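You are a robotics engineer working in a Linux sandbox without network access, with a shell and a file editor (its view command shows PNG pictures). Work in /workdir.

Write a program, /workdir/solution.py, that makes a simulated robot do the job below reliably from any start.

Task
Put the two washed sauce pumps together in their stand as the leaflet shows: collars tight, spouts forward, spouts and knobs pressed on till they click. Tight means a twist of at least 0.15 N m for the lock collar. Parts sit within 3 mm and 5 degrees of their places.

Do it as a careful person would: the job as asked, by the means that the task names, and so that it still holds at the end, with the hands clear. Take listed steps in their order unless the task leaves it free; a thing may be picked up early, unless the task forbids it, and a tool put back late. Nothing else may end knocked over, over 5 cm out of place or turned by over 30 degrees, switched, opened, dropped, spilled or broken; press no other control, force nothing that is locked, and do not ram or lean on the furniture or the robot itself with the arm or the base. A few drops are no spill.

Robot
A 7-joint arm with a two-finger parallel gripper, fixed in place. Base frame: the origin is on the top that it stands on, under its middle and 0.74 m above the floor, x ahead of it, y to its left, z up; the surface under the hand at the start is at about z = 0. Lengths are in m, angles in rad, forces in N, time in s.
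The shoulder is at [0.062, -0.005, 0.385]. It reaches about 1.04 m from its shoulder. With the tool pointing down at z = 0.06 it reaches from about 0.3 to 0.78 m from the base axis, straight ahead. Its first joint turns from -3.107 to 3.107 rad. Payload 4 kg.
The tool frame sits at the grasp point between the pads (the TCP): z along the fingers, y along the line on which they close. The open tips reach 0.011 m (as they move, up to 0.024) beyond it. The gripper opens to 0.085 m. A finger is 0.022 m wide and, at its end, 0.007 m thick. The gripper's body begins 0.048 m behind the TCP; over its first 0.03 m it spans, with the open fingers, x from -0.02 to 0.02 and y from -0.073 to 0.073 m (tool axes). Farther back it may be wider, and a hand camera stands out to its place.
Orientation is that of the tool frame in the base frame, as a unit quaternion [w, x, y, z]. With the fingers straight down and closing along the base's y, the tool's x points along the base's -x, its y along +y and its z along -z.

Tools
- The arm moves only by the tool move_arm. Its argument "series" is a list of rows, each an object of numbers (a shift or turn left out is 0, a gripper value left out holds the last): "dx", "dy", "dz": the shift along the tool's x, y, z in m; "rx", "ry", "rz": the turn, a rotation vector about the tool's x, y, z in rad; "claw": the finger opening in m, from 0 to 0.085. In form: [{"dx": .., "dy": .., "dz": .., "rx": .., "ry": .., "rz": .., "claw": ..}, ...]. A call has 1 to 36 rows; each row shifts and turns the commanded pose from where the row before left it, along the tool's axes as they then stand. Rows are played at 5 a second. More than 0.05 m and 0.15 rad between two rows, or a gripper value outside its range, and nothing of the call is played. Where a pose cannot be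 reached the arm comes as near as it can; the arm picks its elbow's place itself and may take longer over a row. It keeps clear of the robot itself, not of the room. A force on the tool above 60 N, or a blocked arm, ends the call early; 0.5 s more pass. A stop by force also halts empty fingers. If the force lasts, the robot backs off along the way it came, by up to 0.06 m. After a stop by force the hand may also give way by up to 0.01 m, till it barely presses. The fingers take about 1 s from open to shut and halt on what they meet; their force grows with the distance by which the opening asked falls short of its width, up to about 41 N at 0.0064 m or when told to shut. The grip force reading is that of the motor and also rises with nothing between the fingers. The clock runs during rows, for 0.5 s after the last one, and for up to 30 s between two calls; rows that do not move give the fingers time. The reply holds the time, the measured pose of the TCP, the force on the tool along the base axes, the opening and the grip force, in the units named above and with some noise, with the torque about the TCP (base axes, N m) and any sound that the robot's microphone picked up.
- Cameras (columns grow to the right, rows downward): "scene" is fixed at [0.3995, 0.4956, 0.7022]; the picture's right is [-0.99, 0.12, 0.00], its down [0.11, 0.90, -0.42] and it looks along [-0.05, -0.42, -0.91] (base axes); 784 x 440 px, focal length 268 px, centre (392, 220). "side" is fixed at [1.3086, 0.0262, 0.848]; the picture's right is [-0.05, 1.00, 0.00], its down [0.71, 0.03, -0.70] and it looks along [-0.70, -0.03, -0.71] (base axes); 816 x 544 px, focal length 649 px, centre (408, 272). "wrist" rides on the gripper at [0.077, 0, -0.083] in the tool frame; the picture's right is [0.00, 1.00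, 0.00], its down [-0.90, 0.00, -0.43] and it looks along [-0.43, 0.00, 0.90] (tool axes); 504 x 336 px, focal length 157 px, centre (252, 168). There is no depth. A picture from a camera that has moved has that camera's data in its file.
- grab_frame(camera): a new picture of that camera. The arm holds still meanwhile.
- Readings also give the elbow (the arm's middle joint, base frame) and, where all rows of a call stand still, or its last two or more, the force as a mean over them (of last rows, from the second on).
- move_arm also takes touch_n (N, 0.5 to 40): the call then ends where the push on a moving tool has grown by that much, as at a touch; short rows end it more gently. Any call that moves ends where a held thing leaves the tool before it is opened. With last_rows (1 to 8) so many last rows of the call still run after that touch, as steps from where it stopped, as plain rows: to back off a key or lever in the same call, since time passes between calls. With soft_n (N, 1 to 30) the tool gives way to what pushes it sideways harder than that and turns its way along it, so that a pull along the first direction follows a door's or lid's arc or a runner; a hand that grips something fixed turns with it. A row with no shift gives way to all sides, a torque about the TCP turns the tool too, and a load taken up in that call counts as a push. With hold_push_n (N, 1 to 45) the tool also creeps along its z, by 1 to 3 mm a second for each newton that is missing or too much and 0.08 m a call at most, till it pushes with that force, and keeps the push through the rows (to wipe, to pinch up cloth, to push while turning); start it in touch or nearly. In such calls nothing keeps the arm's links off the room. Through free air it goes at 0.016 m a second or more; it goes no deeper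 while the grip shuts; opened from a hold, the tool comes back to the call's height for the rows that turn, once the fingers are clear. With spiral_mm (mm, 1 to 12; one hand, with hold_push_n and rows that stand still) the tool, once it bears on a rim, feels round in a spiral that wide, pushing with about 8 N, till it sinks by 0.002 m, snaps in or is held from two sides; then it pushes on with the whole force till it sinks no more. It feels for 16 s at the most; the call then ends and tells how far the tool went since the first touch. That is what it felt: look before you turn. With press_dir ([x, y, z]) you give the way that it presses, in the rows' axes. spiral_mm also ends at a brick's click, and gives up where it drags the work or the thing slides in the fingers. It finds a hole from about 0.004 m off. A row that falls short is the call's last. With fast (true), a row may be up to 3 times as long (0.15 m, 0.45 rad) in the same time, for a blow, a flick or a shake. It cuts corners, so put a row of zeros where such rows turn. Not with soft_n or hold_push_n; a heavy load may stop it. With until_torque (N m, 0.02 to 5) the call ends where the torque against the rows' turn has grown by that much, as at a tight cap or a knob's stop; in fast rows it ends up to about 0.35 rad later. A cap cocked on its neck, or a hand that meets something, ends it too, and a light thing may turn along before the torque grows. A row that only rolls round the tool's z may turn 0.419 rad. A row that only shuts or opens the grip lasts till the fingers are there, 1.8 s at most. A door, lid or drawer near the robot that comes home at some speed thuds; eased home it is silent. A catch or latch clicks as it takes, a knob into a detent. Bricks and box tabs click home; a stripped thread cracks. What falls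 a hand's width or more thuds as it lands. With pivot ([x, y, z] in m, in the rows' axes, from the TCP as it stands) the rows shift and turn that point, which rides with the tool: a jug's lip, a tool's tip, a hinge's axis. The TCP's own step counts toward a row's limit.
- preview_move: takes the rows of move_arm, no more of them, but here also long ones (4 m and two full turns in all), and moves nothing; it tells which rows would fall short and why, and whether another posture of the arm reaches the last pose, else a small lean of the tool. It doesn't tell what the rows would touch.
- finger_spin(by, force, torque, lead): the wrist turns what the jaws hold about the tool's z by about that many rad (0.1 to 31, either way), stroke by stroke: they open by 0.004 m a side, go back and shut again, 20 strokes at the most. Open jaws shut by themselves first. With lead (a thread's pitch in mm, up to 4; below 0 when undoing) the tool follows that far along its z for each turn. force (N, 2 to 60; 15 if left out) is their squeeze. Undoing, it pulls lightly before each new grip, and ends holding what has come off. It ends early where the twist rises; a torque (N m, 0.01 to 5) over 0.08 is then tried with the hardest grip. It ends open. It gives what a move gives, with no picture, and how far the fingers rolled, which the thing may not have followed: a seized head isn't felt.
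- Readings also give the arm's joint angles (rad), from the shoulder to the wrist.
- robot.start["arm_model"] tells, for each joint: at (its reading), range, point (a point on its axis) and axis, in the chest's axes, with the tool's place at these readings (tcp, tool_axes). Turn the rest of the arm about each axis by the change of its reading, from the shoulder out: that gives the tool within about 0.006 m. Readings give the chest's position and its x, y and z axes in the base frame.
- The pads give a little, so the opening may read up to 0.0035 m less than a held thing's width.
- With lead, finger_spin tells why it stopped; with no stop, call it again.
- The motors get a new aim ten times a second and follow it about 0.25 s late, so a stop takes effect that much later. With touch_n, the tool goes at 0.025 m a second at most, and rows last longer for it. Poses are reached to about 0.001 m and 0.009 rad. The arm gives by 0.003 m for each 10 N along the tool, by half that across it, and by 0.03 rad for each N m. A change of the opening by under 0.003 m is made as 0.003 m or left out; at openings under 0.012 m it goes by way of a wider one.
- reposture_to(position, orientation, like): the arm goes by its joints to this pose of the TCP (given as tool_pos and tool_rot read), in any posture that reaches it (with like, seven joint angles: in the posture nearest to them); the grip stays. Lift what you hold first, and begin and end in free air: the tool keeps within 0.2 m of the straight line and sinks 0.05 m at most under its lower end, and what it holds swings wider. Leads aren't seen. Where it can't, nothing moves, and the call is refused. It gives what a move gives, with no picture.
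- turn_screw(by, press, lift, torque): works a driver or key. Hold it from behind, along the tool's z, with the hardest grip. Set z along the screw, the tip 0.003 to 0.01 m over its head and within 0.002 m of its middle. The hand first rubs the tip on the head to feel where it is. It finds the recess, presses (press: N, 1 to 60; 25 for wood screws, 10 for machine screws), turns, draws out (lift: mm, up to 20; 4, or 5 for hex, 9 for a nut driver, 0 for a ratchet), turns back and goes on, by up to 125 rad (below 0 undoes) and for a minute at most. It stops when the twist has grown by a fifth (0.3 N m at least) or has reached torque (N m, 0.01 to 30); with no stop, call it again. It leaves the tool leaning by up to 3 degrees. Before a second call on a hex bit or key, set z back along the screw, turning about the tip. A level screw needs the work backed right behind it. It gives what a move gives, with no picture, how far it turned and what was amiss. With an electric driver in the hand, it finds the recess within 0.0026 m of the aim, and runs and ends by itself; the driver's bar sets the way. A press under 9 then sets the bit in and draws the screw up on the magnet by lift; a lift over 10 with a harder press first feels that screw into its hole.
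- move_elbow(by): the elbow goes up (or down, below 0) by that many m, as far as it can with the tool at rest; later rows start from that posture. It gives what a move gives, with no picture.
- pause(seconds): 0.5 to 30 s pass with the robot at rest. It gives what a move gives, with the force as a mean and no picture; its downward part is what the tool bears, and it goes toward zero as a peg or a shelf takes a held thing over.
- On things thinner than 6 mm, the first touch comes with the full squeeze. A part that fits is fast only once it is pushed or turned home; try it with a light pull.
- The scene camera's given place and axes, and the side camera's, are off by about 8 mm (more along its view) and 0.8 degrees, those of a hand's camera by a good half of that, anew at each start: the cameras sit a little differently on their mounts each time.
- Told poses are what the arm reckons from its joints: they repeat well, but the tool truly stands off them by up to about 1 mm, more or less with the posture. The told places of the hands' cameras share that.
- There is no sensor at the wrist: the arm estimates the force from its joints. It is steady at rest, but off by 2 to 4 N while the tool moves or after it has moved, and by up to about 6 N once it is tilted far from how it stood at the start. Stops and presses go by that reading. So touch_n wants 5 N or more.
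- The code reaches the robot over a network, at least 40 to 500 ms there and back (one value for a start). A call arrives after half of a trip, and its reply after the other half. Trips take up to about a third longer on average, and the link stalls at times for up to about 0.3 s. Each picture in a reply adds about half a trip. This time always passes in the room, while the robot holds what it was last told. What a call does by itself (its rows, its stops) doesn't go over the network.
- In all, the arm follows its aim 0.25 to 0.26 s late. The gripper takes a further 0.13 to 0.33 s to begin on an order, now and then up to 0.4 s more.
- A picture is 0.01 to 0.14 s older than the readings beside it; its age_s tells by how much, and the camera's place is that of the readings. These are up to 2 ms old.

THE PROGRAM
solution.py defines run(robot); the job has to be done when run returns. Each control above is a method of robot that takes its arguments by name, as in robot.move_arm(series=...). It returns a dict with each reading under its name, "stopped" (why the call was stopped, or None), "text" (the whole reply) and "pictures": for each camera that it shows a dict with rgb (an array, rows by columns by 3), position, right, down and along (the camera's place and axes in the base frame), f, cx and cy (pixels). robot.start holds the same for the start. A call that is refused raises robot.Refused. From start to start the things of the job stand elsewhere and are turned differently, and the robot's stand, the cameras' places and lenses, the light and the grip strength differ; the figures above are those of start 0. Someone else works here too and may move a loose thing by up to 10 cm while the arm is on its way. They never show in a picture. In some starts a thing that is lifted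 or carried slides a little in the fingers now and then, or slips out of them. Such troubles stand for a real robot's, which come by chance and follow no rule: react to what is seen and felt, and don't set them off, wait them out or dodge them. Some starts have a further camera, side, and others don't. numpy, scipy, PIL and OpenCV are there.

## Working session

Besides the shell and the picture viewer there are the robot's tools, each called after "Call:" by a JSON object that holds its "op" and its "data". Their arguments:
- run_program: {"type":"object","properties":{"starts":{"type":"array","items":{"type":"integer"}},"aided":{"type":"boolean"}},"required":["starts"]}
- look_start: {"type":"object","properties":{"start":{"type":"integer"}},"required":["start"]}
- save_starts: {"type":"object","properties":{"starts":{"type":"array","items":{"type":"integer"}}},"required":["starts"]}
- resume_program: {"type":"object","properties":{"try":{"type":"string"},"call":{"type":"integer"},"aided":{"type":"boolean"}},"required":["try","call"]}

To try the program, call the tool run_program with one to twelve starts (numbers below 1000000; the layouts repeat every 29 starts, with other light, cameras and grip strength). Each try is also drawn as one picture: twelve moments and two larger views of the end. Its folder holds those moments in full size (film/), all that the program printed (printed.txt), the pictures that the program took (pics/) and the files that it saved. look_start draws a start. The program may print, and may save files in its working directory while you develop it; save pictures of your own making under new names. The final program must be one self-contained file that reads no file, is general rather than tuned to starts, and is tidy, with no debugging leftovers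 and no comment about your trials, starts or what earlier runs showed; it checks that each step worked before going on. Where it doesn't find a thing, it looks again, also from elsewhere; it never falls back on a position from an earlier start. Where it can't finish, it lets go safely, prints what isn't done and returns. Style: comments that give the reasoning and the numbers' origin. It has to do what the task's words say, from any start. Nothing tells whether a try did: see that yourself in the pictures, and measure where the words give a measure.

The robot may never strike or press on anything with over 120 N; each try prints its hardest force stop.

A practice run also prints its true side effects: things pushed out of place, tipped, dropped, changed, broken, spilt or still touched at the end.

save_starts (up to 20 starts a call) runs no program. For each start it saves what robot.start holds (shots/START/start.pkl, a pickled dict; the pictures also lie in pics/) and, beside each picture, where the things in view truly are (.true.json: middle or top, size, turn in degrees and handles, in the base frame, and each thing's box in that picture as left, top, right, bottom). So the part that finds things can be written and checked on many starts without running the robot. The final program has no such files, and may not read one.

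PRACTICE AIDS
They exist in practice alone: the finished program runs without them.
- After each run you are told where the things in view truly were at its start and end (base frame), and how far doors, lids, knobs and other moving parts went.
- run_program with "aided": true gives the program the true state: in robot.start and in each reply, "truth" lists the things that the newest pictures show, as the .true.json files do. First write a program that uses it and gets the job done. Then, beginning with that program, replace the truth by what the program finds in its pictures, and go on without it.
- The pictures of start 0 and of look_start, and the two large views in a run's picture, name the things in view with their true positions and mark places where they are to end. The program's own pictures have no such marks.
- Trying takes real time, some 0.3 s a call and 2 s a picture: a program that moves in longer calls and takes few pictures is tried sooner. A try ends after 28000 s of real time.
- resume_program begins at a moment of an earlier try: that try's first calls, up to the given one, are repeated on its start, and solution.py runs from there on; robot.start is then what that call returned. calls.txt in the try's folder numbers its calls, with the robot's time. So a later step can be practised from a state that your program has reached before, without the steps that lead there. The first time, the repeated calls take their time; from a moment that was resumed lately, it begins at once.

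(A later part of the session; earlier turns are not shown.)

View /tmp/a.png

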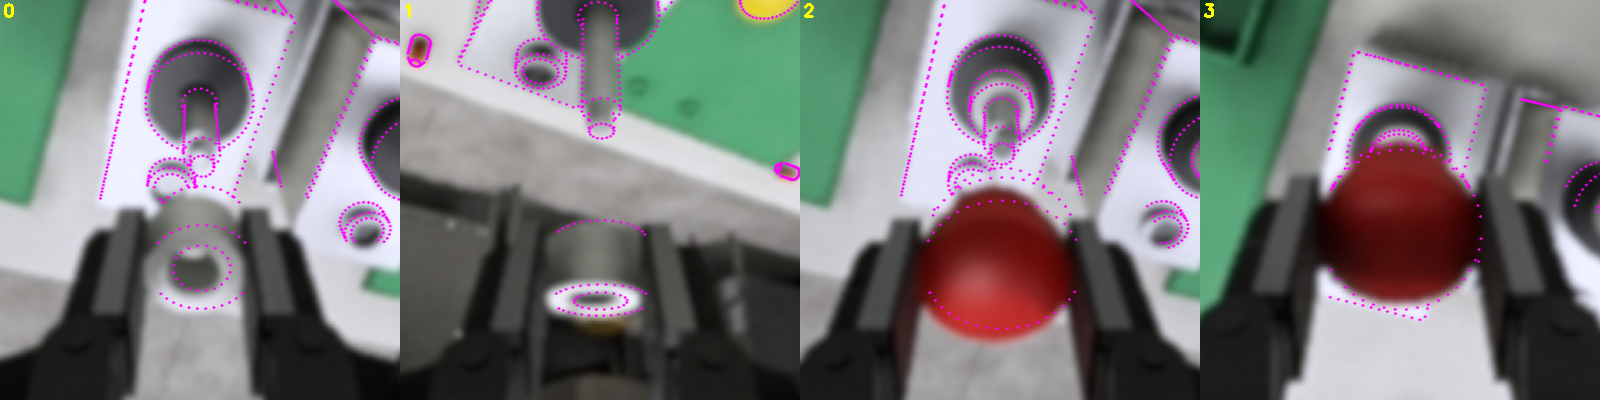

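```bash
cd /workdir && wc -l src/*.py dev/trace.py && cat src/a_base.py src/b_shape.py src/c_models.py
```

```text
    99 src/a_base.py
   157 src/b_shape.py
   256 src/c_models.py
   274 src/d_vision.py
   197 src/e_arm.py
   180 src/f_room.py
   301 src/g_find.py
   101 src/h_survey.py
   305 src/i_grasp.py
   256 src/j_handle.py
   355 src/k_job.py
    91 dev/trace.py
  2572 total
import contextlib
import copy
import dataclasses
import functools
import heapq
import itertools

import numpy as np
import cv2
from scipy.spatial import cKDTree
from scipy.spatial.transform import Rotation

MM = 0.001
DEG = np.pi / 180
EX, EY, EZ = np.eye(3)


# ---------------------------------------------------------------------------
# Rigid motions. A pose is a 4 x 4 matrix, in metres.
# ---------------------------------------------------------------------------

def norm(v):
    return np.linalg.norm(v, axis=-1)


def unit(v):
    v = np.asarray(v, float)
    return v / np.maximum(norm(v), 1e-12)[..., None]


def rot(v):
    return cv2.Rodrigues(np.asarray(v, float))[0]


def rotvec(R):
    return Rotation.from_matrix(R).as_rotvec()


def pose(p=(0, 0, 0), R=None):
    T = np.eye(4)
    T[:3, 3] = p
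    if R is not None:
        T[:3, :3] = R
    return T


def turn(axis, angle):
    return pose(R=rot(np.asarray(axis) * angle))


def flat(x, y, z=0.0, yaw=0.0):
    """An upright pose."""
    return pose((x, y, z), rot(EZ * yaw))


def up(h):
    return pose((0, 0, h))


def inv(T):
    return pose(-T[:3, :3].T @ T[:3, 3], T[:3, :3].T)


def apply(T, P):
    return np.asarray(P) @ T[:3, :3].T + T[:3, 3]


def yaw_of(T):
    return np.arctan2(T[1, 0] - T[0, 1], T[0, 0] + T[1, 1])


def tilt_of(T):
    return np.arccos(np.clip(T[2, 2], -1, 1))


def wrap(a):
    return (a + np.pi) % (2 * np.pi) - np.pi


def between(a, b):
    """The shortest rotation that takes the direction a to b."""
    axis = np.cross(a, b)
    return rot(unit(axis) * np.arctan2(norm(axis), np.dot(a, b)))


def gap(A, B):
    """Distance and angle between two poses."""
    return norm(A[:3, 3] - B[:3, 3]), norm(rotvec(A[:3, :3].T @ B[:3, :3]))


def blend(A, B, s):
    step = rotvec(A[:3, :3].T @ B[:3, :3]) * s
    return pose(A[:3, 3] + s * (B[:3, 3] - A[:3, 3]), A[:3, :3] @ rot(step))


def across(axis):
    """Two unit vectors square to an axis and to each other."""
    u = unit(np.cross(axis, EX if abs(axis[0]) < 0.9 else EY))
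    return u, np.cross(axis, u)


# ---------------------------------------------------------------------------
# Shapes: the edges that a camera sees, and the solids that hide or block.
# ---------------------------------------------------------------------------

class Shape:
    """A rigid thing made of boxes and rods. It is described in mm and kept in m.

    An edge sample has a point, a tangent, and a shade: a direction in which the
    picture gets brighter across the edge, or zero where that can't be told.
    """

    def __init__(self, step=3.0):
        self.step = step
        self.fixed = np.zeros((0, 9))
        self.rounds = np.zeros((0, 9))
        self.boxes = np.zeros((0, 6))
        self.rods = np.zeros((0, 7))

    def _spread(self, length):
        n = max(2, round(length / self.step))
        return ((np.arange(n) + 0.5) / n)[:, None]

    def _add(self, P, T, shade):
        rows = np.hstack(np.broadcast_arrays(P * MM, T, np.asarray(shade, float)))
        self.fixed = np.vstack([self.fixed, rows])

    def line(self, a, b, shade=(0, 0, 0)):
        a, b = np.array(a, float), np.array(b, float)
        self._add(a + self._spread(norm(b - a)) * (b - a), unit(b - a), shade)

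    def frame(self, x0, x1, y0, y1, z, shade=0, corner=0):
        """A level rectangle; shade 1 is brighter outside, -1 brighter inside."""
        for x, side in ((x0, -1), (x1, 1)):
            self.line((x, y0 + corner, z), (x, y1 - corner, z), shade * side * EX)
        for y, side in ((y0, -1), (y1, 1)):
            self.line((x0 + corner, y, z), (x1 - corner, y, z), shade * side * EY)

    def circle(self, centre, r, shade=0):
        """A level circle; shade as for a frame."""
        a = 2 * np.pi * self._spread(max(2 * np.pi * r, 16 * self.step))
        out = np.cos(a) * EX + np.sin(a) * EY
        self._add(np.array(centre) + r * out, np.cross(EZ, out), shade * out)

    def outline(self, a, b, r, r2=None):
        """The two flanks of a rod or cone, which depend on the point of view."""
        a, b = np.array(a, float), np.array(b, float)
        s = self._spread(norm(b - a))
        r2 = r if r2 is None else r2
        rows = np.broadcast_arrays((a + s * (b - a)) * MM, unit(b - a))
        rest = np.broadcast_arrays((r + s * (r2 - r)) * MM, (r2 - r) / norm(b - a), 0.0)
        self.rounds = np.vstack([self.rounds, np.hstack([*rows, *rest])])

    def sphere(self, centre, r):
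        a = np.pi * (np.arange(12) + 0.5) / 12
        rows = [[*np.array(centre) * MM, 0, 0, 0, r * MM, t, 1] for t in a]
        self.rounds = np.vstack([self.rounds, rows])

    def box(self, x0, x1, y0, y1, z0, z1):
        self.boxes = np.vstack([self.boxes, np.array([x0, y0, z0, x1, y1, z1]) * MM])

    def rod(self, a, b, r):
        self.rods = np.vstack([self.rods, np.array([*a, *b, r]) * MM])

    def drum(self, x, r, z0, z1, ends=(True, True)):
        """An upright cylinder with its edges."""
        self.rod((x, 0, z0), (x, 0, z1), r)
        self.outline((x, 0, z0), (x, 0, z1), r)
        for z, seen in zip((z0, z1), ends):
            if seen:
                self.circle((x, 0, z), r)

    def edges(self, eye):
        """Points, tangents and shades of all edges for an eye in the shape's frame."""
        if not len(self.rounds):
            return self.fixed[:, :3], self.fixed[:, 3:6], self.fixed[:, 6:]
        C, A = self.rounds[:, :3], self.rounds[:, 3:6]
        r, slope, ball = self.rounds[:, 6], self.rounds[:, 7], self.rounds[:, 8] > 0
        sight = eye - C
        high = np.sum(sight * A, 1)
        toward = sight - high[:, None] * A
        far = np.maximum(norm(toward), 1e-6)
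        toward = toward / far[:, None]
        side = np.cross(A, toward)
        lean = np.where(ball, r / far, (r + slope * high) / far)
        if ball.any():
            u, v = across(toward[ball][0])
            side[ball] = np.outer(np.cos(slope[ball]), u) + np.outer(np.sin(slope[ball]), v)
        # An eye within the cone sees no flank; the samples then sink into the solid.
        r = np.where(np.abs(lean) < 1, r, 0)[:, None]
        lean = np.clip(lean, -1, 1)[:, None]
        P, T = [self.fixed[:, :3]], [self.fixed[:, 3:6]]
        for sign in (1, -1):
            out = lean * toward + sign * np.sqrt(1 - lean ** 2) * side
            P.append(C + r * out)
            T.append(np.where(ball[:, None], np.cross(toward, side), A + slope[:, None] * out))
        return np.vstack(P), np.vstack(T), np.vstack([self.fixed[:, 6:], np.zeros((2 * len(C), 3))])

    def hides(self, P, eye, grow=-0.3 * MM):
        """Whether a solid lies between each point and the eye (all in the shape's frame)."""
        D = eye - P
        hidden = np.zeros(len(P), bool)
        if len(self.boxes):
            rate = 1 / np.where(np.abs(D) < 1e-9, 1e-9, D)[:, None]
            t0 = (self.boxes[:, :3] - grow - P[:, None]) * rate
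            t1 = (self.boxes[:, 3:] + grow - P[:, None]) * rate
            enter = np.maximum(np.minimum(t0, t1).max(2), 0)
            hidden |= (enter < np.minimum(np.maximum(t0, t1).min(2), 1)).any(1)
        if len(self.rods):
            start, span = self.rods[:, :3], self.rods[:, 3:6] - self.rods[:, :3]
            axis, offset = unit(span), P[:, None] - start
            h, dh = np.sum(offset * axis, 2), D @ axis.T
            dh = np.where(np.abs(dh) < 1e-9, 1e-9, dh)
            a = np.maximum(np.sum(D * D, 1)[:, None] - dh * dh, 1e-12)
            b = np.sum(offset * D[:, None], 2) - h * dh
            c = np.sum(offset * offset, 2) - h * h - (self.rods[:, 6] + grow) ** 2
            root = np.sqrt(np.maximum(b * b - a * c, 0))
            t0, t1 = (-grow - h) / dh, (norm(span) + grow - h) / dh
            enter = np.maximum(np.maximum((-b - root) / a, np.minimum(t0, t1)), 0)
            hidden |= (enter < np.minimum(np.minimum((root - b) / a, np.maximum(t0, t1)), 1)).any(1)
        return hidden

    def distance(self, P):
        """Signed distance of points (in the shape's frame) from the solids."""
        d = np.full(len(P), np.inf)
        for box in self.boxes:
            q = np.maximum(box[:3] - P, P - box[3:])
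            d = np.minimum(d, norm(np.maximum(q, 0)) + np.minimum(q.max(1), 0))
        for rod in self.rods:
            span, offset = rod[3:6] - rod[:3], P - rod[:3]
            h = offset @ unit(span)
            wide = np.sqrt(np.maximum(np.sum(offset * offset, 1) - h * h, 0)) - rod[6]
            long = np.maximum(-h, h - norm(span))
            outside = np.hypot(np.maximum(wide, 0), np.maximum(long, 0))
            d = np.minimum(d, outside + np.minimum(np.maximum(wide, long), 0))
        return d

    def cloud(self, step):
        """Points on the faces of the solids, about step mm apart."""
        def ticks(a, b):
            return np.linspace(a, b, max(2, round((b - a) / (step * MM)) + 1))

        points = []
        for box in self.boxes:
            grid = np.stack(np.meshgrid(*map(ticks, box[:3], box[3:])), -1).reshape(-1, 3)
            points.append(grid[((grid == box[:3]) | (grid == box[3:])).any(1)])
        for rod in self.rods:
            start, span, r = rod[:3], rod[3:6] - rod[:3], rod[6]
            u, v = across(unit(span))
            hoops = [(h, r) for h in ticks(0, norm(span))]
            hoops += [(h, q) for h in (0, norm(span)) for q in ticks(0, r)[:-1]]
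            for h, q in hoops:
                a = np.linspace(0, 2 * np.pi, max(12, round(2 * np.pi * q / (step * MM))), False)
                points.append(start + h * unit(span) + q * (np.outer(np.cos(a), u)
                                                            + np.outer(np.sin(a), v)))
        return np.vstack(points)


# ---------------------------------------------------------------------------
# The things of the job. All sizes are in mm and were measured in close pictures.
# A part's frame has z up and x forward as it is mounted, and its foot at z = 0.
# ---------------------------------------------------------------------------

UPRIGHT, ON_SIDE, UPSIDE_DOWN = (0, 0, -1), (1, 0, 0), (0, 0, 1)
# Heights over the table: of a mat, and of the plate of a cover that sits on its jar.
MAT_TOP, PLATE_TOP = 8 * MM, 119 * MM


class Kind(Shape):
    """A shape with what is needed to find and to hold it.

    turns: how many turns about z look alike (0 for a round thing).
    rests: the directions, in its frame, that may point down when it lies loose.
    falls: further such directions, that come about only by a fall.
    twins: half turns (about these axes) after which it has much the same outline.
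    holds: where the pads may sit, as (from, to, width, closing way or None, cost):
           a line between two faces, or the axis of a round section.
    """

    def __init__(self, name, step, turns=1, rests=(UPRIGHT,), falls=(), twins=(), colour=None):
        super().__init__(step)
        self.name, self.turns, self.twins, self.colour = name, turns, twins, colour
        self.rests, self.falls = [unit(d) for d in rests], [unit(d) for d in falls]
        self.holds = []

    def hold(self, a, b, width, closing=None, cost=0.0):
        self.holds.append((np.array(a) * MM, np.array(b) * MM, width * MM, closing, cost))

    def finish(self, step=4):
        self.points = self.cloud(step)
        self.middle = (self.points.min(0) + self.points.max(0)) / 2
        self.radius = norm(self.points - self.middle).max()
        return self


def make_jar():
    k = Kind('jar', 4, 2, falls=(ON_SIDE, (0, 1, 0), UPSIDE_DOWN))
    k.frame(-54, 54, -29, 29, 108, shade=-1, corner=4)
    k.frame(-51, 51, -26, 26, 108, shade=1, corner=3)
    k.frame(-54, 54, -29, 29, 0, corner=4)
    k.box(-54, 54, -29, 29, 0, 3)
    for s in (-1, 1):
        k.box(*sorted((51 * s, 54 * s)), -29, 29, 0, 108)
        k.box(-54, 54, *sorted((26 * s, 29 * s)), 0, 108)
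        for y in (-29, 29):
            k.line((54 * s, y, 4), (54 * s, y, 104))
        k.hold((38 * s, 0, 84), (38 * s, 0, 108), 58, EY, 1.5)
        k.hold((52.5 * s, 0, 84), (52.5 * s, 0, 108), 3, EX, 3.0)
        k.hold((0, 27.5 * s, 84), (0, 27.5 * s, 108), 3, EY, 3.0)
    k.hold((0, 0, 84), (0, 0, 108), 58, EY)
    return k.finish()


def make_cover():
    # Toppled, it rests on an edge of its plate and on the foot of its cylinder or riser.
    k = Kind('cover', 4, 1, (UPRIGHT, (0, 1, -0.16), (0, -1, -0.16)),
             ((-1, 0, -0.25), (1, 0, -0.2), (0.16, 0, 1)), (EZ,))
    k.frame(-56, 56, -31, 31, 93)
    k.frame(-56, 56, -31, 31, 90)
    k.box(-56, 56, -31, 31, 90, 93)
    k.frame(-50, 50, -25, 25, 81)
    k.box(-50, 50, -25, 25, 81, 90)
    k.drum(-17, 16.5, 0, 81, (True, False))
    k.drum(32, 5.75, 2, 81, (False, False))
    k.box(0, 32, -5.5, 5.5, 2, 12)
    k.step = 2.5
    k.drum(-17, 16.4, 93, 110)
    k.circle((-17, 0, 110), 13)
    k.drum(32, 11, 93, 102)
    k.circle((32, 0, 102), 7.8)
    # The plate's edges fix its heading in the fingers; the round neck does not.
    k.hold((-16, 0, 91.5), (6, 0, 91.5), 62, EY)
    k.hold((-17, 0, 94), (-17, 0, 110), 32.8, None, 1.5)
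    k.hold((-17, 0, 50), (-17, 0, 76), 33, None, 3.0)
    return k.finish()


def make_ball():
    k = Kind('ball', 2, 0, colour='blue')
    k.sphere((0, 0, 8.5), 8.5)
    # Three drums stand for the sphere, and keep within its outline.
    for r, h in ((8, 2.8), (6, 6), (3, 8)):
        k.rod((0, 0, 8.5 - h), (0, 0, 8.5 + h), r)
    k.hold((0, 0, 7), (0, 0, 10), 17)
    return k.finish(3)


def make_plunger():
    k = Kind('plunger', 2.5, 0, falls=(ON_SIDE,))
    k.drum(0, 12.25, 0, 5)
    k.rod((0, 0, 5), (0, 0, 57), 10)
    k.drum(0, 12.25, 57, 69)
    k.drum(0, 6, 69, 129, (False, True))
    k.drum(0, 3.75, 129, 137, (False, True))
    k.hold((0, 0, 104), (0, 0, 129), 12)
    k.hold((0, 0, 72), (0, 0, 94), 12, None, 1.0)
    return k.finish()


def make_collar():
    k = Kind('collar', 2.5, 0, falls=(ON_SIDE, UPSIDE_DOWN), twins=(EY,), colour='black')
    k.drum(0, 21.5, 0, 18)
    k.circle((0, 0, 18), 7)
    k.circle((0, 0, 0), 17.5)
    k.hold((0, 0, 2), (0, 0, 18), 43)
    k.hold((-20, 0, 9), (20, 0, 9), 18, EZ, 2.0)
    return k.finish()


def make_ring():
    k = Kind('ring', 2, 0, (UPRIGHT, ON_SIDE))
    k.drum(0, 12, 0, 16)
    for z in (0, 16):
        k.circle((0, 0, z), 6.5, shade=1)
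    k.hold((0, 0, 1), (0, 0, 16), 24)
    k.hold((-11, 0, 8), (11, 0, 8), 16, EZ, 2.0)
    return k.finish(3)


def make_knob(colour):
    k = Kind(colour + ' knob', 2.5, 0, falls=(UPSIDE_DOWN, (1, 0, -0.33)), colour=colour)
    k.drum(0, 14, 0, 12, (True, False))
    k.drum(0, 18, 12, 22)
    k.rod((0, 0, 22), (0, 0, 26), 13)
    k.hold((0, 0, 12), (0, 0, 23), 36)
    return k.finish()


def make_valve():
    k = Kind('valve', 1.5, 0, (UPRIGHT, ON_SIDE), twins=(EX,), colour='orange')
    k.drum(0, 6.6, 0, 16, (True, False))
    k.outline((0, 0, 16), (0, 0, 22), 6.6, 3.5)
    k.circle((0, 0, 22), 3.5)
    k.rod((0, 0, 16), (0, 0, 22), 3.5)
    k.hold((0, 0, 5), (0, 0, 16), 13.2)
    k.hold((-3, 0, 11), (3, 0, 11), 22, EZ, 2.0)
    return k.finish(3)


def make_spout():
    # It can't stand; it lies on the cup's shoulder and on the tube.
    k = Kind('spout', 2, 1, ((0, 1, 0.29), (0, -1, 0.29)))
    k.drum(0, 15, 0, 26.6)
    k.circle((0, 0, 0), 11.5)
    k.outline((0, 0, 26.6), (0, 0, 33), 15, 6.4)
    k.rod((0, 0, 26.6), (0, 0, 30), 10)
    tube = [(0, 0, 33), (0, 0, 48), (3.2, 0, 54.5), (10.3, 0, 57.6), (46, 0, 55.8), (54, 0, 51.6),
            (57.8, 0, 41)]
    for a, b in zip(tube, tube[1:]):
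        k.outline(a, b, 5.4)
        k.rod(a, b, 5.4)
    # Flat pads on the tube's bend fix its heading; on the cup they do not.
    k.hold((2, 0, 36), (2, 0, 60), 10.8, EY)
    k.hold((0, 0, 3), (0, 0, 26), 30, None, 3.0)
    k.hold((0, 0, 34), (0, 0, 48), 10.8, EX, 4.0)
    for down in k.rests:
        k.hold((12, 0, 57.5), (32, 0, 56.5), 10.8, unit(np.cross(down, (20, 0, -1))), 4.0)
    return k.finish(3)


BAY_PITCH = 97.6


def make_stand():
    k = Kind('stand', 4, 2)
    k.box(-61, 61, -85, 85, 0, 8)
    for y in (-BAY_PITCH / 2, BAY_PITCH / 2):
        k.frame(-57.8, 57.8, y - 33.2, y + 33.2, 47, shade=1, corner=3)
        k.frame(-62.3, 62.3, y - 36.8, y + 36.8, 47, shade=-1, corner=3)
        for s in (-1, 1):
            k.box(*sorted((58 * s, 62 * s)), y - 36.5, y + 36.5, 8, 47)
            k.box(-62, 62, *sorted((y + 33.5 * s, y + 36.5 * s)), 8, 47)
    return k.finish(5)


PLUNGER_HOLDERS = ((-105.5, -83), (-105.5, -23.5))
SPOUT_PEGS = ((-123.6, 34.2), (-123.6, 88.4))
MAT_HALF = np.array([149, 109]) * MM


def make_mat(name):
    k = Kind(name, 5, 1, colour='green')
    k.frame(-148.6, 148.6, -108.6, 108.6, 8, shade=1, corner=6)
    k.box(-148.6, 148.6, -108.6, 108.6, 0, 8)
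    if name == 'jar mat':
        for y in (-55.5, 55.5):
            k.box(-111, -28, y - 21, y + 21, 8, 41)
    else:
        for x, y in PLUNGER_HOLDERS:
            k.rod((x, y, 8), (x, y, 35), 17)
        for x, y in SPOUT_PEGS:
            k.rod((x, y, 8), (x, y, 21), 10.6)
        for y in (-77, -25):
            k.rod((116, y, 8), (116, y, 11), 7.5)
    return k.finish(6)


def make_leaflet():
    """The board in its own plane: x goes down along it to its foot, z out of its print."""
    k = Kind('leaflet', 6)
    k.frame(-298, 0, -210, 210, 0)
    k.box(-298, 0, -210, 210, -4, 0)
    return k.finish(8)


def make_pedestal():
    """The robot's own foot, plate, column and camera post, in the base frame."""
    k = Kind('pedestal', 6)
    k.rod((0, 0, 0), (0, 0, 30), 150)
    k.box(-110, 122, -150, 232, 30, 92)
    k.rod((60, 0, 92), (60, 0, 440), 58)
    k.rod((-55, 190, 92), (-55, 190, 700), 45)
    return k.finish(12)


JAR, COVER, BALL, PLUNGER = make_jar(), make_cover(), make_ball(), make_plunger()
COLLAR, RING, VALVE, SPOUT = make_collar(), make_ring(), make_valve(), make_spout()
RED_KNOB, YELLOW_KNOB = make_knob('red'), make_knob('yellow')
STAND, LEAFLET, PEDESTAL = make_stand(), make_leaflet(), make_pedestal()
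JAR_MAT, PARTS_MAT = make_mat('jar mat'), make_mat('parts mat')
SEATS = {PLUNGER: PLUNGER_HOLDERS, SPOUT: SPOUT_PEGS}
# The parts of the set, those first that are the hardest to mistake.
KIT = {RED_KNOB: 1, YELLOW_KNOB: 1, BALL: 2, VALVE: 2, COVER: 2, JAR: 2, COLLAR: 2, PLUNGER: 2,
       SPOUT: 2, RING: 2}


def tip_reach(width):
    """How far the tips stand beyond the TCP: each finger swings on a link of 57.5 mm."""
    return np.sqrt((57.5 * MM) ** 2 - (width / 2 - 5.5 * MM) ** 2) - 33 * MM


@functools.lru_cache(maxsize=None)
def hand(width_mm):
    """The gripper and the wrist in the tool frame. All but the fingers has 3 mm to spare."""
    k, h, tip = Shape(), width_mm / 2, tip_reach(width_mm * MM) / MM
    for s in (-1, 1):
        k.box(-11, 11, *sorted((s * h, s * (h + 7))), tip - 38, tip)
        k.box(-11, 11, *sorted((s * (h + 6), s * (h + 13))), tip - 45, tip - 5)
        k.box(-16, 16, *sorted((s * (h + 10), s * (h + 25))), tip - 50, tip - 27)
        k.box(-20, 20, *sorted((s * (h + 4), s * (h + 39))), -70, tip - 36)
    wide = max(69, h + 37)
    k.box(-23, 23, -wide, wide, -98, -44)
    k.rod((0, 0, -92), (0, 0, -200), 47)
    k.rod((0, 0, -200), (0, 0, -360), 58)
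    k.box(-61, -30, -25, 25, -122, -79)
    k.box(40, 81, -49, 49, -175, -129)
    # The camera's own housing comes last: it blocks, but it hides nothing from the camera.
    k.box(30, 101, -16, 16, -130, -79)
    k.corners = k.cloud(40)
    k.seen = Shape()
    k.seen.boxes = k.boxes[:9]
    return k
```

```bash
cd /workdir && cat src/d_vision.py src/e_arm.py
```

```text
# ---------------------------------------------------------------------------
# Pictures, and fitting the shapes to the edges in them.
# ---------------------------------------------------------------------------

class Thing:
    """A thing at a pose, with the pictures that were taken since it last moved."""

    def __init__(self, kind, T, views=()):
        self.kind, self.T, self.views = kind, T, list(views)
        self.mounted = False
        self.level = False
        self.failures = 0

    @property
    def middle(self):
        return apply(self.T, self.kind.middle)


# Hue ranges in degrees. Shade turns orange towards red, so the two overlap a little.
HUES = {'red': (-20, 9), 'orange': (7, 34), 'yellow': (36, 64), 'green': (100, 175),
        'blue': (200, 250)}


def balanced(image):
    """Take out the colour cast: most of what is bright and pale (table, floor, leaflet) is grey."""
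    pixels = image[::4, ::4].reshape(-1, 3)
    light = pixels.max(1)
    pale = pixels[(light > np.percentile(light, 50)) & (pixels.min(1) > 0.6 * light)]
    if len(pale) < 50:
        return image
    grey = np.median(pale, 0)
    return np.minimum(image * (grey.mean() / grey), 255)


class View:
    """A picture. mount is the camera's offset from its told pose, shared by its pictures."""

    def __init__(self, picture, mount, tool=None, width=None):
        self.f = picture['f']
        self.centre = np.array([picture['cx'], picture['cy']]) - 0.5
        u, _, v = np.linalg.svd(np.array([picture[k] for k in ('right', 'down', 'along')]).T)
        self.told, self.mount = pose(picture['position'], u @ v), mount
        self.tool, self.width, self.held = tool, width, None
        self.image = balanced(cv2.GaussianBlur(np.asarray(picture['rgb'], np.float32), (0, 0), 0.6))
        self.size = np.array(self.image.shape[1::-1])
        self.masks = {}

    @property
    def T(self):
        return self.told @ pose(self.mount[:3], rot(self.mount[3:]))

    def project(self, P):
        C = apply(inv(self.T), P)
        return self.centre + self.f * C[..., :2] / np.maximum(C[..., 2:], 1e-3)

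    def at(self, image, pixels):
        pixels = np.asarray(pixels, np.float32)
        return cv2.remap(image, pixels[..., 0], pixels[..., 1], cv2.INTER_CUBIC,
                         borderMode=cv2.BORDER_REPLICATE)

    def shows(self, P, others=()):
        """Which points lie in the picture, hidden neither by the hand nor by these things."""
        eye, pixels = self.T[:3, 3], self.project(P)
        shown = ((pixels > 4) & (pixels < self.size - 5)).all(1)
        # A mat counts as thinner than it is, lest it hide the foot of what stands on it.
        blocks = [(t.kind, t.T, -3 * MM if t.kind.colour == 'green' else -0.3 * MM) for t in others]
        if self.tool is not None:
            blocks.append((hand(round(self.width / MM)).seen, self.tool, 1.2 * MM))
        for shape, T, grow in blocks:
            if shown.any():
                back = inv(T)
                shown[shown] = ~shape.hides(apply(back, P[shown]), apply(back, eye), grow)
        return shown

    def mask(self, colour):
        """1 where a pixel has that colour, 0 where not."""
        if colour not in self.masks:
            hue, strength, light = cv2.split(cv2.cvtColor(self.image, cv2.COLOR_RGB2HSV))
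            if colour == 'black':
                found = (light < 0.52 * np.percentile(light, 85)) & (strength < 0.4)
            else:
                low, high = HUES[colour]
                found = ((hue - low) % 360 < high - low) & (light > 25)
                found &= strength > (0.28 if colour == 'green' else 0.42)
            self.masks[colour] = found.astype(np.float32)
        return self.masks[colour]

    def clear(self):
        """1 where the picture shows the room, 0 where it shows the hand or what that holds."""
        if 'clear' not in self.masks:
            mask = np.ones(self.size[::-1], np.float32)
            solids = []
            if self.tool is not None:
                for box in hand(round(self.width / MM)).seen.boxes:
                    corners = list(itertools.product(*box.reshape(2, 3).T))
                    solids.append(apply(self.tool, corners))
            if self.held is not None:
                solids.append(apply(self.held.T, self.held.kind.points))
            for solid in solids:
                hull = cv2.convexHull(self.project(solid).clip(-9999, 9999).astype(np.int32))
                cv2.fillConvexPoly(mask, hull, 0)
            self.masks['clear'] = cv2.erode(mask, np.ones((7, 7)), borderValue=0)
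        return self.masks['clear']


class Trace:
    """The edges of one thing that one picture should show."""

    def __init__(self, thing, view, others):
        self.thing, self.view = thing, view
        eye = view.T[:3, 3]
        local_eye = apply(inv(thing.T), eye)
        P = thing.kind.edges(local_eye)[0]
        index = np.flatnonzero(~thing.kind.hides(P, local_eye))
        self.whole = len(index)
        sight = thing.middle - eye
        near = []
        for other in itertools.chain(others, [view.held] if view.held else []):
            along = np.clip((other.middle - eye) @ sight / (sight @ sight), 0, 1)
            if (other is not thing and norm(eye + along * sight - other.middle)
                    < other.kind.radius + thing.kind.radius):
                near.append(other)
        self.index = index[view.shows(apply(thing.T, P[index]), near)]

    def locate(self):
        """Bring the samples to the thing's present pose; gives their weights."""
        view, T = self.view, self.thing.T
        P, tangent, shade = (a[self.index] for a in
                             self.thing.kind.edges(apply(inv(T), view.T[:3, 3])))
        self.points = apply(T, P)
        self.pixels = view.project(self.points)
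        along = view.project(apply(T, P + MM * unit(tangent))) - self.pixels
        self.normals = unit(along)[:, ::-1] * (1, -1)
        # Light falls from above, so the shades hold only for a thing that is upright.
        lit = view.project(apply(T, P + MM * shade * (T[2, 2] > 0.7))) - self.pixels
        self.signs = np.sign(np.sum(lit * self.normals, 1))
        # Samples less than 3 px apart tell much the same, and share their weight.
        return np.minimum(norm(along) * self.thing.kind.step / 3, 1)

    def slopes(self, reach):
        """The picture's contrast across each edge, at offsets of half a pixel."""
        offsets = np.arange(-reach - 1, reach + 1.01, 0.5)
        lines = self.view.at(self.view.image, self.pixels[:, None]
                             + offsets[:, None] * self.normals[:, None])
        change = lines[:, 2:] - lines[:, :-2]
        return offsets[1:-1], norm(change) * (self.signs[:, None] * change.sum(2) >= 0)

    def equations(self, reach):
        """Offsets to the edges found within reach px, weights, and their derivatives
        by the thing's motion about its middle and by the camera's mount."""
        weight = self.locate()
        offsets, slope = self.slopes(reach)
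        inner = slope[:, 1:-1]
        peak = (inner >= slope[:, :-2]) & (inner > slope[:, 2:])
        appeal = peak * np.sqrt(inner) * np.exp(-(offsets[1:-1] / reach) ** 2)
        best, rows = appeal.argmax(1) + 1, np.arange(len(slope))
        before, top, after = (slope[rows, best + k] for k in (-1, 0, 1))
        offset = offsets[best] + 0.25 * (before - after) / np.minimum(before - 2 * top + after, -1e-6)
        # Grain makes slopes of up to about 4 grey levels; from about 12 on an edge is plain.
        weight = weight * (appeal.max(1) > 0) * top ** 2 / (top ** 2 + 12 ** 2)
        weight = weight / (1 + (offset / (0.4 * reach)) ** 2)
        # The samples of one picture share much of their error: they are worth 20 at the most.
        weight = weight / (1 + weight.sum() / 20) / EDGE_NOISE ** 2
        camera = self.view.T
        C = apply(inv(camera), self.points)
        depth = np.maximum(C[:, 2:], 0.01)
        pull = np.c_[self.normals, -np.sum(self.normals * C[:, :2] / depth, 1)] * self.view.f / depth
        world = pull @ camera[:3, :3].T
        by_thing = np.c_[world, np.cross(self.points - self.thing.middle, world)]
        return offset, weight, by_thing, -np.c_[pull, np.cross(C, pull)]

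    def support(self):
        """For each sample its weight, and how well an edge runs right there (up to 1)."""
        weight = self.locate()
        offsets, slope = self.slopes(3)
        on = slope[:, np.abs(offsets) < 0.6].max(1)
        off = slope[:, np.abs(offsets) > 1.4]
        step = 0.5 * self.normals[:, ::-1] * (1, -1)
        ends = self.view.at(self.view.image, self.pixels[:, None] + np.stack([step, -step], 1))
        lengthwise = norm(ends[:, 0] - ends[:, 1])
        # Grain and clutter change as much along the line as across; a shadow is no sharper
        # on the line than beside it.
        beside = np.minimum(off[:, :4].min(1), off[:, 4:].min(1))
        edge = np.maximum(on - 1.5 * lengthwise - beside, 0)
        return weight, edge / (edge + 0.25 * on + 4)


# An edge is placed to about this many px, counting what the simple shapes leave out.
EDGE_NOISE = 0.6
COARSE, FINE = (5, 4, 3, 2, 2, 1.5), (3, 2, 1.5, 1.5)


def spread(shift, lift, lean, heading):
    """Standard deviations of a pose, from mm and degrees."""
    return np.array([shift * MM, shift * MM, lift * MM, lean * DEG, lean * DEG, heading * DEG])


def traces(thing, views, others):
    found = (Trace(thing, view, others) for view in views)
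    return [trace for trace in found if len(trace.index) > 5]


def nudge(thing, step):
    middle = thing.middle
    thing.T = pose(middle + step[:3], rot(step[3:])) @ pose(-middle) @ thing.T


def fit(thing, views, others, doubt, reaches=FINE, axes=np.eye(3)):
    """Move a thing onto its edges. doubt tells how far off it may be, along these axes."""
    both = np.kron(np.eye(2), axes)
    prior = both @ np.diag(doubt ** -2.0) @ both.T
    moved = np.zeros(6)
    for k, reach in enumerate(reaches):
        if k % 2 == 0:
            seen = traces(thing, views, others)
        normal, right = prior.copy(), -prior @ moved
        for trace in seen:
            offset, weight, J, _ = trace.equations(reach)
            normal += J.T @ (J * weight[:, None])
            right += J.T @ (weight * offset)
        step = np.linalg.solve(normal, right)
        moved += step
        nudge(thing, step)


def support(thing, views, others):
    """How well the pictures bear out a thing's edges (0 to 1), and the share that is in sight."""
    seen = traces(thing, views, others)
    if not seen:
        return 0.0, 0.0
    weight, good = np.hstack([trace.support() for trace in seen])
    # A few samples prove little, so three blank ones are counted in.
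    return weight @ good / (weight.sum() + 3), max(len(t.index) / t.whole for t in seen)


def paint(thing, views, others, colour):
    """The share of a thing's face that has a colour."""
    found = []
    for view in views:
        P = thing.kind.points
        P = P[~thing.kind.hides(P, apply(inv(thing.T), view.T[:3, 3]))]
        # Drawn in a little, as the colours blend at the outline.
        P = apply(thing.T, thing.kind.middle + 0.75 * (P - thing.kind.middle))
        P = P[view.shows(P, [t for t in others if t is not thing])]
        if len(P):
            found.append(view.at(view.mask(colour), view.project(P)[None])[0])
    return float(np.hstack(found).mean()) if found else 0.0


def calibrate(mount, things, others, reaches):
    """Fit the hand camera's mount together with things that stand level at known heights."""
    # The mount is told to about 4 mm and half a degree.
    own = np.diag(np.repeat([4 * MM, 0.5 * DEG], 3) ** -2.0)
    each = np.diag(spread(20, 0.1, 0.05, 10) ** -2.0)
    for reach in reaches:
        normal, right, parts = own.copy(), -own @ mount, []
        for thing in things:
            A, B, b = each.copy(), np.zeros((6, 6)), np.zeros(6)
            for trace in traces(thing, thing.views, others):
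                offset, weight, J, K = trace.equations(reach)
                A += J.T @ (J * weight[:, None])
                B += J.T @ (K * weight[:, None])
                b += J.T @ (weight * offset)
                normal += K.T @ (K * weight[:, None])
                right += K.T @ (weight * offset)
            normal -= B.T @ np.linalg.solve(A, B)
            right -= B.T @ np.linalg.solve(A, b)
            parts.append((A, B, b))
        step = np.linalg.solve(normal, right)
        mount += step
        for thing, (A, B, b) in zip(things, parts):
            nudge(thing, np.linalg.solve(A, b - B @ step) * (1, 1, 0, 0, 0, 1))


# ---------------------------------------------------------------------------
# The arm: what it reaches, and its moves.
# ---------------------------------------------------------------------------

class Trouble(Exception):
    """A step went wrong; looking again and starting the step anew may mend it."""


class Slipped(Trouble):
    """The part has left the hand."""


# From the arm's model: the shoulder, and the lengths to elbow, wrist and TCP.
SHOULDER = np.array([0.06, 0, 0.385])
UPPER_ARM, FOREARM, HAND_LENGTH = 0.4208, 0.3143, 0.3095
# The elbow's range puts the wrist 0.244 to 0.735 m from the shoulder; some is kept to spare.
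NEAREST, FARTHEST = 0.252, 0.725
DOWN = np.diag([-1.0, 1, -1])


def to_chart(T):
    """A tool pose as the arm feels it: the wrist's radius and bearing, the TCP's height, and
    the tool's roll and lean against that bearing. The last joint's stop lies at roll 0, so a
    straight line between two such points never runs into it."""
    wrist = T[:3, 3] - HAND_LENGTH * T[:3, 2] - SHOULDER
    bearing = np.arctan2(wrist[1], wrist[0])
    R = rot(-bearing * EZ) @ T[:3, :3]
    lean = between(-EZ, R[:, 2])
    roll = yaw_of(lean.T @ R @ DOWN) % (2 * np.pi)
    return np.array([norm(wrist[:2]), bearing, T[2, 3], roll, *cv2.Rodrigues(lean)[0][:2, 0]])


def from_chart(point):
    """The inverse; a wrist out of reach is drawn in to the nearest radius that it has."""
    radius, bearing, height, roll = point[:4]
    R = rot(bearing * EZ) @ rot([*point[4:], 0]) @ rot(roll * EZ) @ DOWN
    rise = height - HAND_LENGTH * R[2, 2] - SHOULDER[2]
    limits = np.array([NEAREST - 4 * MM, FARTHEST + 4 * MM])
    radius = np.clip(radius, *np.sqrt(np.maximum(limits ** 2 - rise ** 2, 0)))
    p = SHOULDER + radius * np.array([np.cos(bearing), np.sin(bearing), 0]) + HAND_LENGTH * R[:, 2]
    return pose((p[0], p[1], height), R)


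def strain(T):
    """How awkward tool poses are with the elbow up: 0 for easy, infinite if out of reach."""
    axis = T[..., :3, 2]
    wrist = T[..., :3, 3] - HAND_LENGTH * axis - SHOULDER
    far, out = norm(wrist), unit(wrist * (1, 1, 0))
    cosine = (UPPER_ARM ** 2 + far ** 2 - FOREARM ** 2) / (2 * UPPER_ARM * far)
    lift = (np.arcsin(wrist[..., 2] / far) + np.arccos(np.clip(cosine, -1, 1)))[..., None]
    forearm = unit(wrist - UPPER_ARM * (np.cos(lift) * out + np.sin(lift) * EZ))
    side = np.cross(EZ, out)
    Q = np.stack([np.cross(side, forearm), side, forearm], -2) @ T[..., :3, :3]
    bend = np.arccos(np.clip(Q[..., 2, 2], -1, 1))
    # Joints 5 and 7 share the twist. With the wrist nearly straight, joint 5 need not turn.
    twist = -np.arctan2(Q[..., 1, 0] - Q[..., 0, 1], Q[..., 0, 0] + Q[..., 1, 1])
    fifth = np.arctan2(-Q[..., 1, 2], np.abs(Q[..., 0, 2]) + 0.1) * np.sign(Q[..., 0, 2])
    seventh = np.maximum(np.abs(wrap(twist - np.pi) - fifth), np.abs(wrap(twist - np.pi)))

    def ramp(value, easy, limit):
        share = np.maximum((value - easy) / (limit - easy), 0)
        return np.where(share > 1, np.inf, 2 * share ** 2)

    # Joint 6 ends at 2.04 rad and joint 7 at 3.05 rad.
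    return (ramp(far, 0.67, FARTHEST) + ramp(far, 0.30, NEAREST) + ramp(bend, 1.6, 1.95)
            + ramp(seventh, 2.1, 2.8) + ramp(np.abs(fifth), 0.7, 2.2))


def shifted(T, by):
    return pose(by) @ T


def row_count(A, B, stride=0.046):
    """Rows needed between two poses: one may hold 0.05 m and 0.15 rad."""
    distance, angle = gap(A, B)
    return max(distance / stride, angle / 0.135)


def as_rows(T, poses):
    rows = []
    for goal in poses:
        step = inv(T) @ goal
        values = map(float, (*step[:3, 3], *rotvec(step[:3, :3])))
        rows.append(dict(zip(('dx', 'dy', 'dz', 'rx', 'ry', 'rz'), values)))
        T = goal
    return rows


class Arm:
    def __init__(self, robot):
        self.robot = robot
        self.mount = np.zeros(6)
        self.clicked = self.shut = False
        self.read(robot.start)

    def call(self, control, **arguments):
        try:
            return getattr(self.robot, control)(**arguments)
        except self.robot.Refused as refusal:
            raise Trouble(f'{control} was refused ({refusal})') from refusal

    def move(self, rows, **options):
        self.read(self.call('move_arm', series=rows, **options))

    def read(self, reply):
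        turned = Rotation.from_quat(np.roll(reply['tool_rot'], -1)).as_matrix()
        self.T = pose(reply['tool_pos'], turned)
        self.width = min(max(reply['gripper_width'], 0), 0.085)
        self.reply, self.stop = reply, reply['stopped'] or ''
        self.clicked |= any(sound in str(reply.get('heard')) for sound in ('snap', 'click'))
        if 'left the tool' in self.stop:
            raise Slipped('the part slipped out of the fingers')

    def chart(self):
        """The present chart point; the last joint tells on which side of its stop it is."""
        point = to_chart(self.T)
        roll = self.reply['joint angles'][6] + np.pi
        point[3] += 2 * np.pi * round((roll - point[3]) / (2 * np.pi))
        return point

    def play(self, poses, claw=None, **options):
        """Go through poses that lie a row apart. A touch that was asked for ends it quietly."""
        for first in range(0, len(poses), 36):
            rows = as_rows(self.T, poses[first:first + 36])
            if claw is not None:
                rows[0]['claw'] = float(claw)
            self.move(rows, **options)
            if self.stop and 'as was asked' in self.stop:
                return
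            if self.stop:
                raise Trouble(f'the arm was stopped ({self.stop})')
            if any('out of reach' in key for key in self.reply):
                raise Trouble('a pose was out of reach')

    def follow(self, path, claw=None, stride=0.046, **options):
        """Go along a path from the present pose, easing in and out."""
        path = [self.T] + list(path)
        marks = np.cumsum([0] + [row_count(a, b, stride) + 1e-6 for a, b in zip(path, path[1:])])
        speeds = np.r_[0.5, np.ones(int(np.ceil(max(marks[-1] - 1.2, 0)))), 0.5, 0.2]
        places = np.interp(np.cumsum(speeds) / speeds.sum() * marks[-1], marks, range(len(path)))
        places = [(min(int(p), len(path) - 2), p) for p in places]
        self.play([blend(path[k], path[k + 1], p - k) for k, p in places], claw, **options)

    def settle(self, T):
        """A move ends about 1 mm off; small moves that follow take most of that out."""
        for _ in range(3):
            distance, angle = gap(self.T, T)
            if distance < 0.35 * MM and angle < 0.3 * DEG:
                return
            self.follow([T]) if row_count(self.T, T) > 0.2 else self.play([T])

    def feel(self, T, force=8):
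        """Creep towards a pose; whether something stopped the tool on the way."""
        count = int(np.ceil(row_count(self.T, T, 4 * MM)))
        self.play([blend(self.T, T, (k + 1) / count) for k in range(count)], touch_n=force)
        return bool(self.stop)

    def jaws(self, opening):
        self.shut = opening == 0
        self.move([{'claw': float(opening)}])

    def press(self, forces):
        """Push straight down, harder each time, until something clicks; then ease off."""
        idle = self.reply['force'][2]
        down = [float(v) for v in self.T[:3, :3].T @ -EZ]
        for force in forces:
            if self.clicked:
                break
            if force <= 45:
                self.move([{'dz': 0.0}] * 9, hold_push_n=force, press_dir=down)
            else:
                # Beyond what the robot holds by itself: the arm gives by 0.3 mm or more a newton.
                lacking = force - (self.reply['force'][2] - idle)
                self.play([shifted(self.T, -EZ * np.clip(lacking, 0, 12) * 0.3 * MM)] * 4)
        for _ in range(4):
            load = self.reply['force'][2] - idle
            if load > 7:
                self.play([shifted(self.T, EZ * load * 0.25 * MM)])

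    def spin(self, **arguments):
        """Turn what is in the fingers, stroke by stroke; whether it came to the twist asked for."""
        self.read(self.call('finger_spin', **arguments))
        return 'rose to the torque' in self.stop

    def can_follow(self, path):
        """Ask the robot whether it would keep to a path; it knows its own elbow best."""
        pick = np.unique(np.linspace(0, len(path) - 1, 30).round().astype(int))
        with contextlib.suppress(Trouble):
            rows = as_rows(self.T, [path[k] for k in pick])
            return 'would fall short' not in self.call('preview_move', series=rows)
        return False

    def snap(self):
        picture = self.call('grab_frame', camera='wrist')['pictures']['wrist']
        return View(picture, self.mount, self.T, self.width)
```

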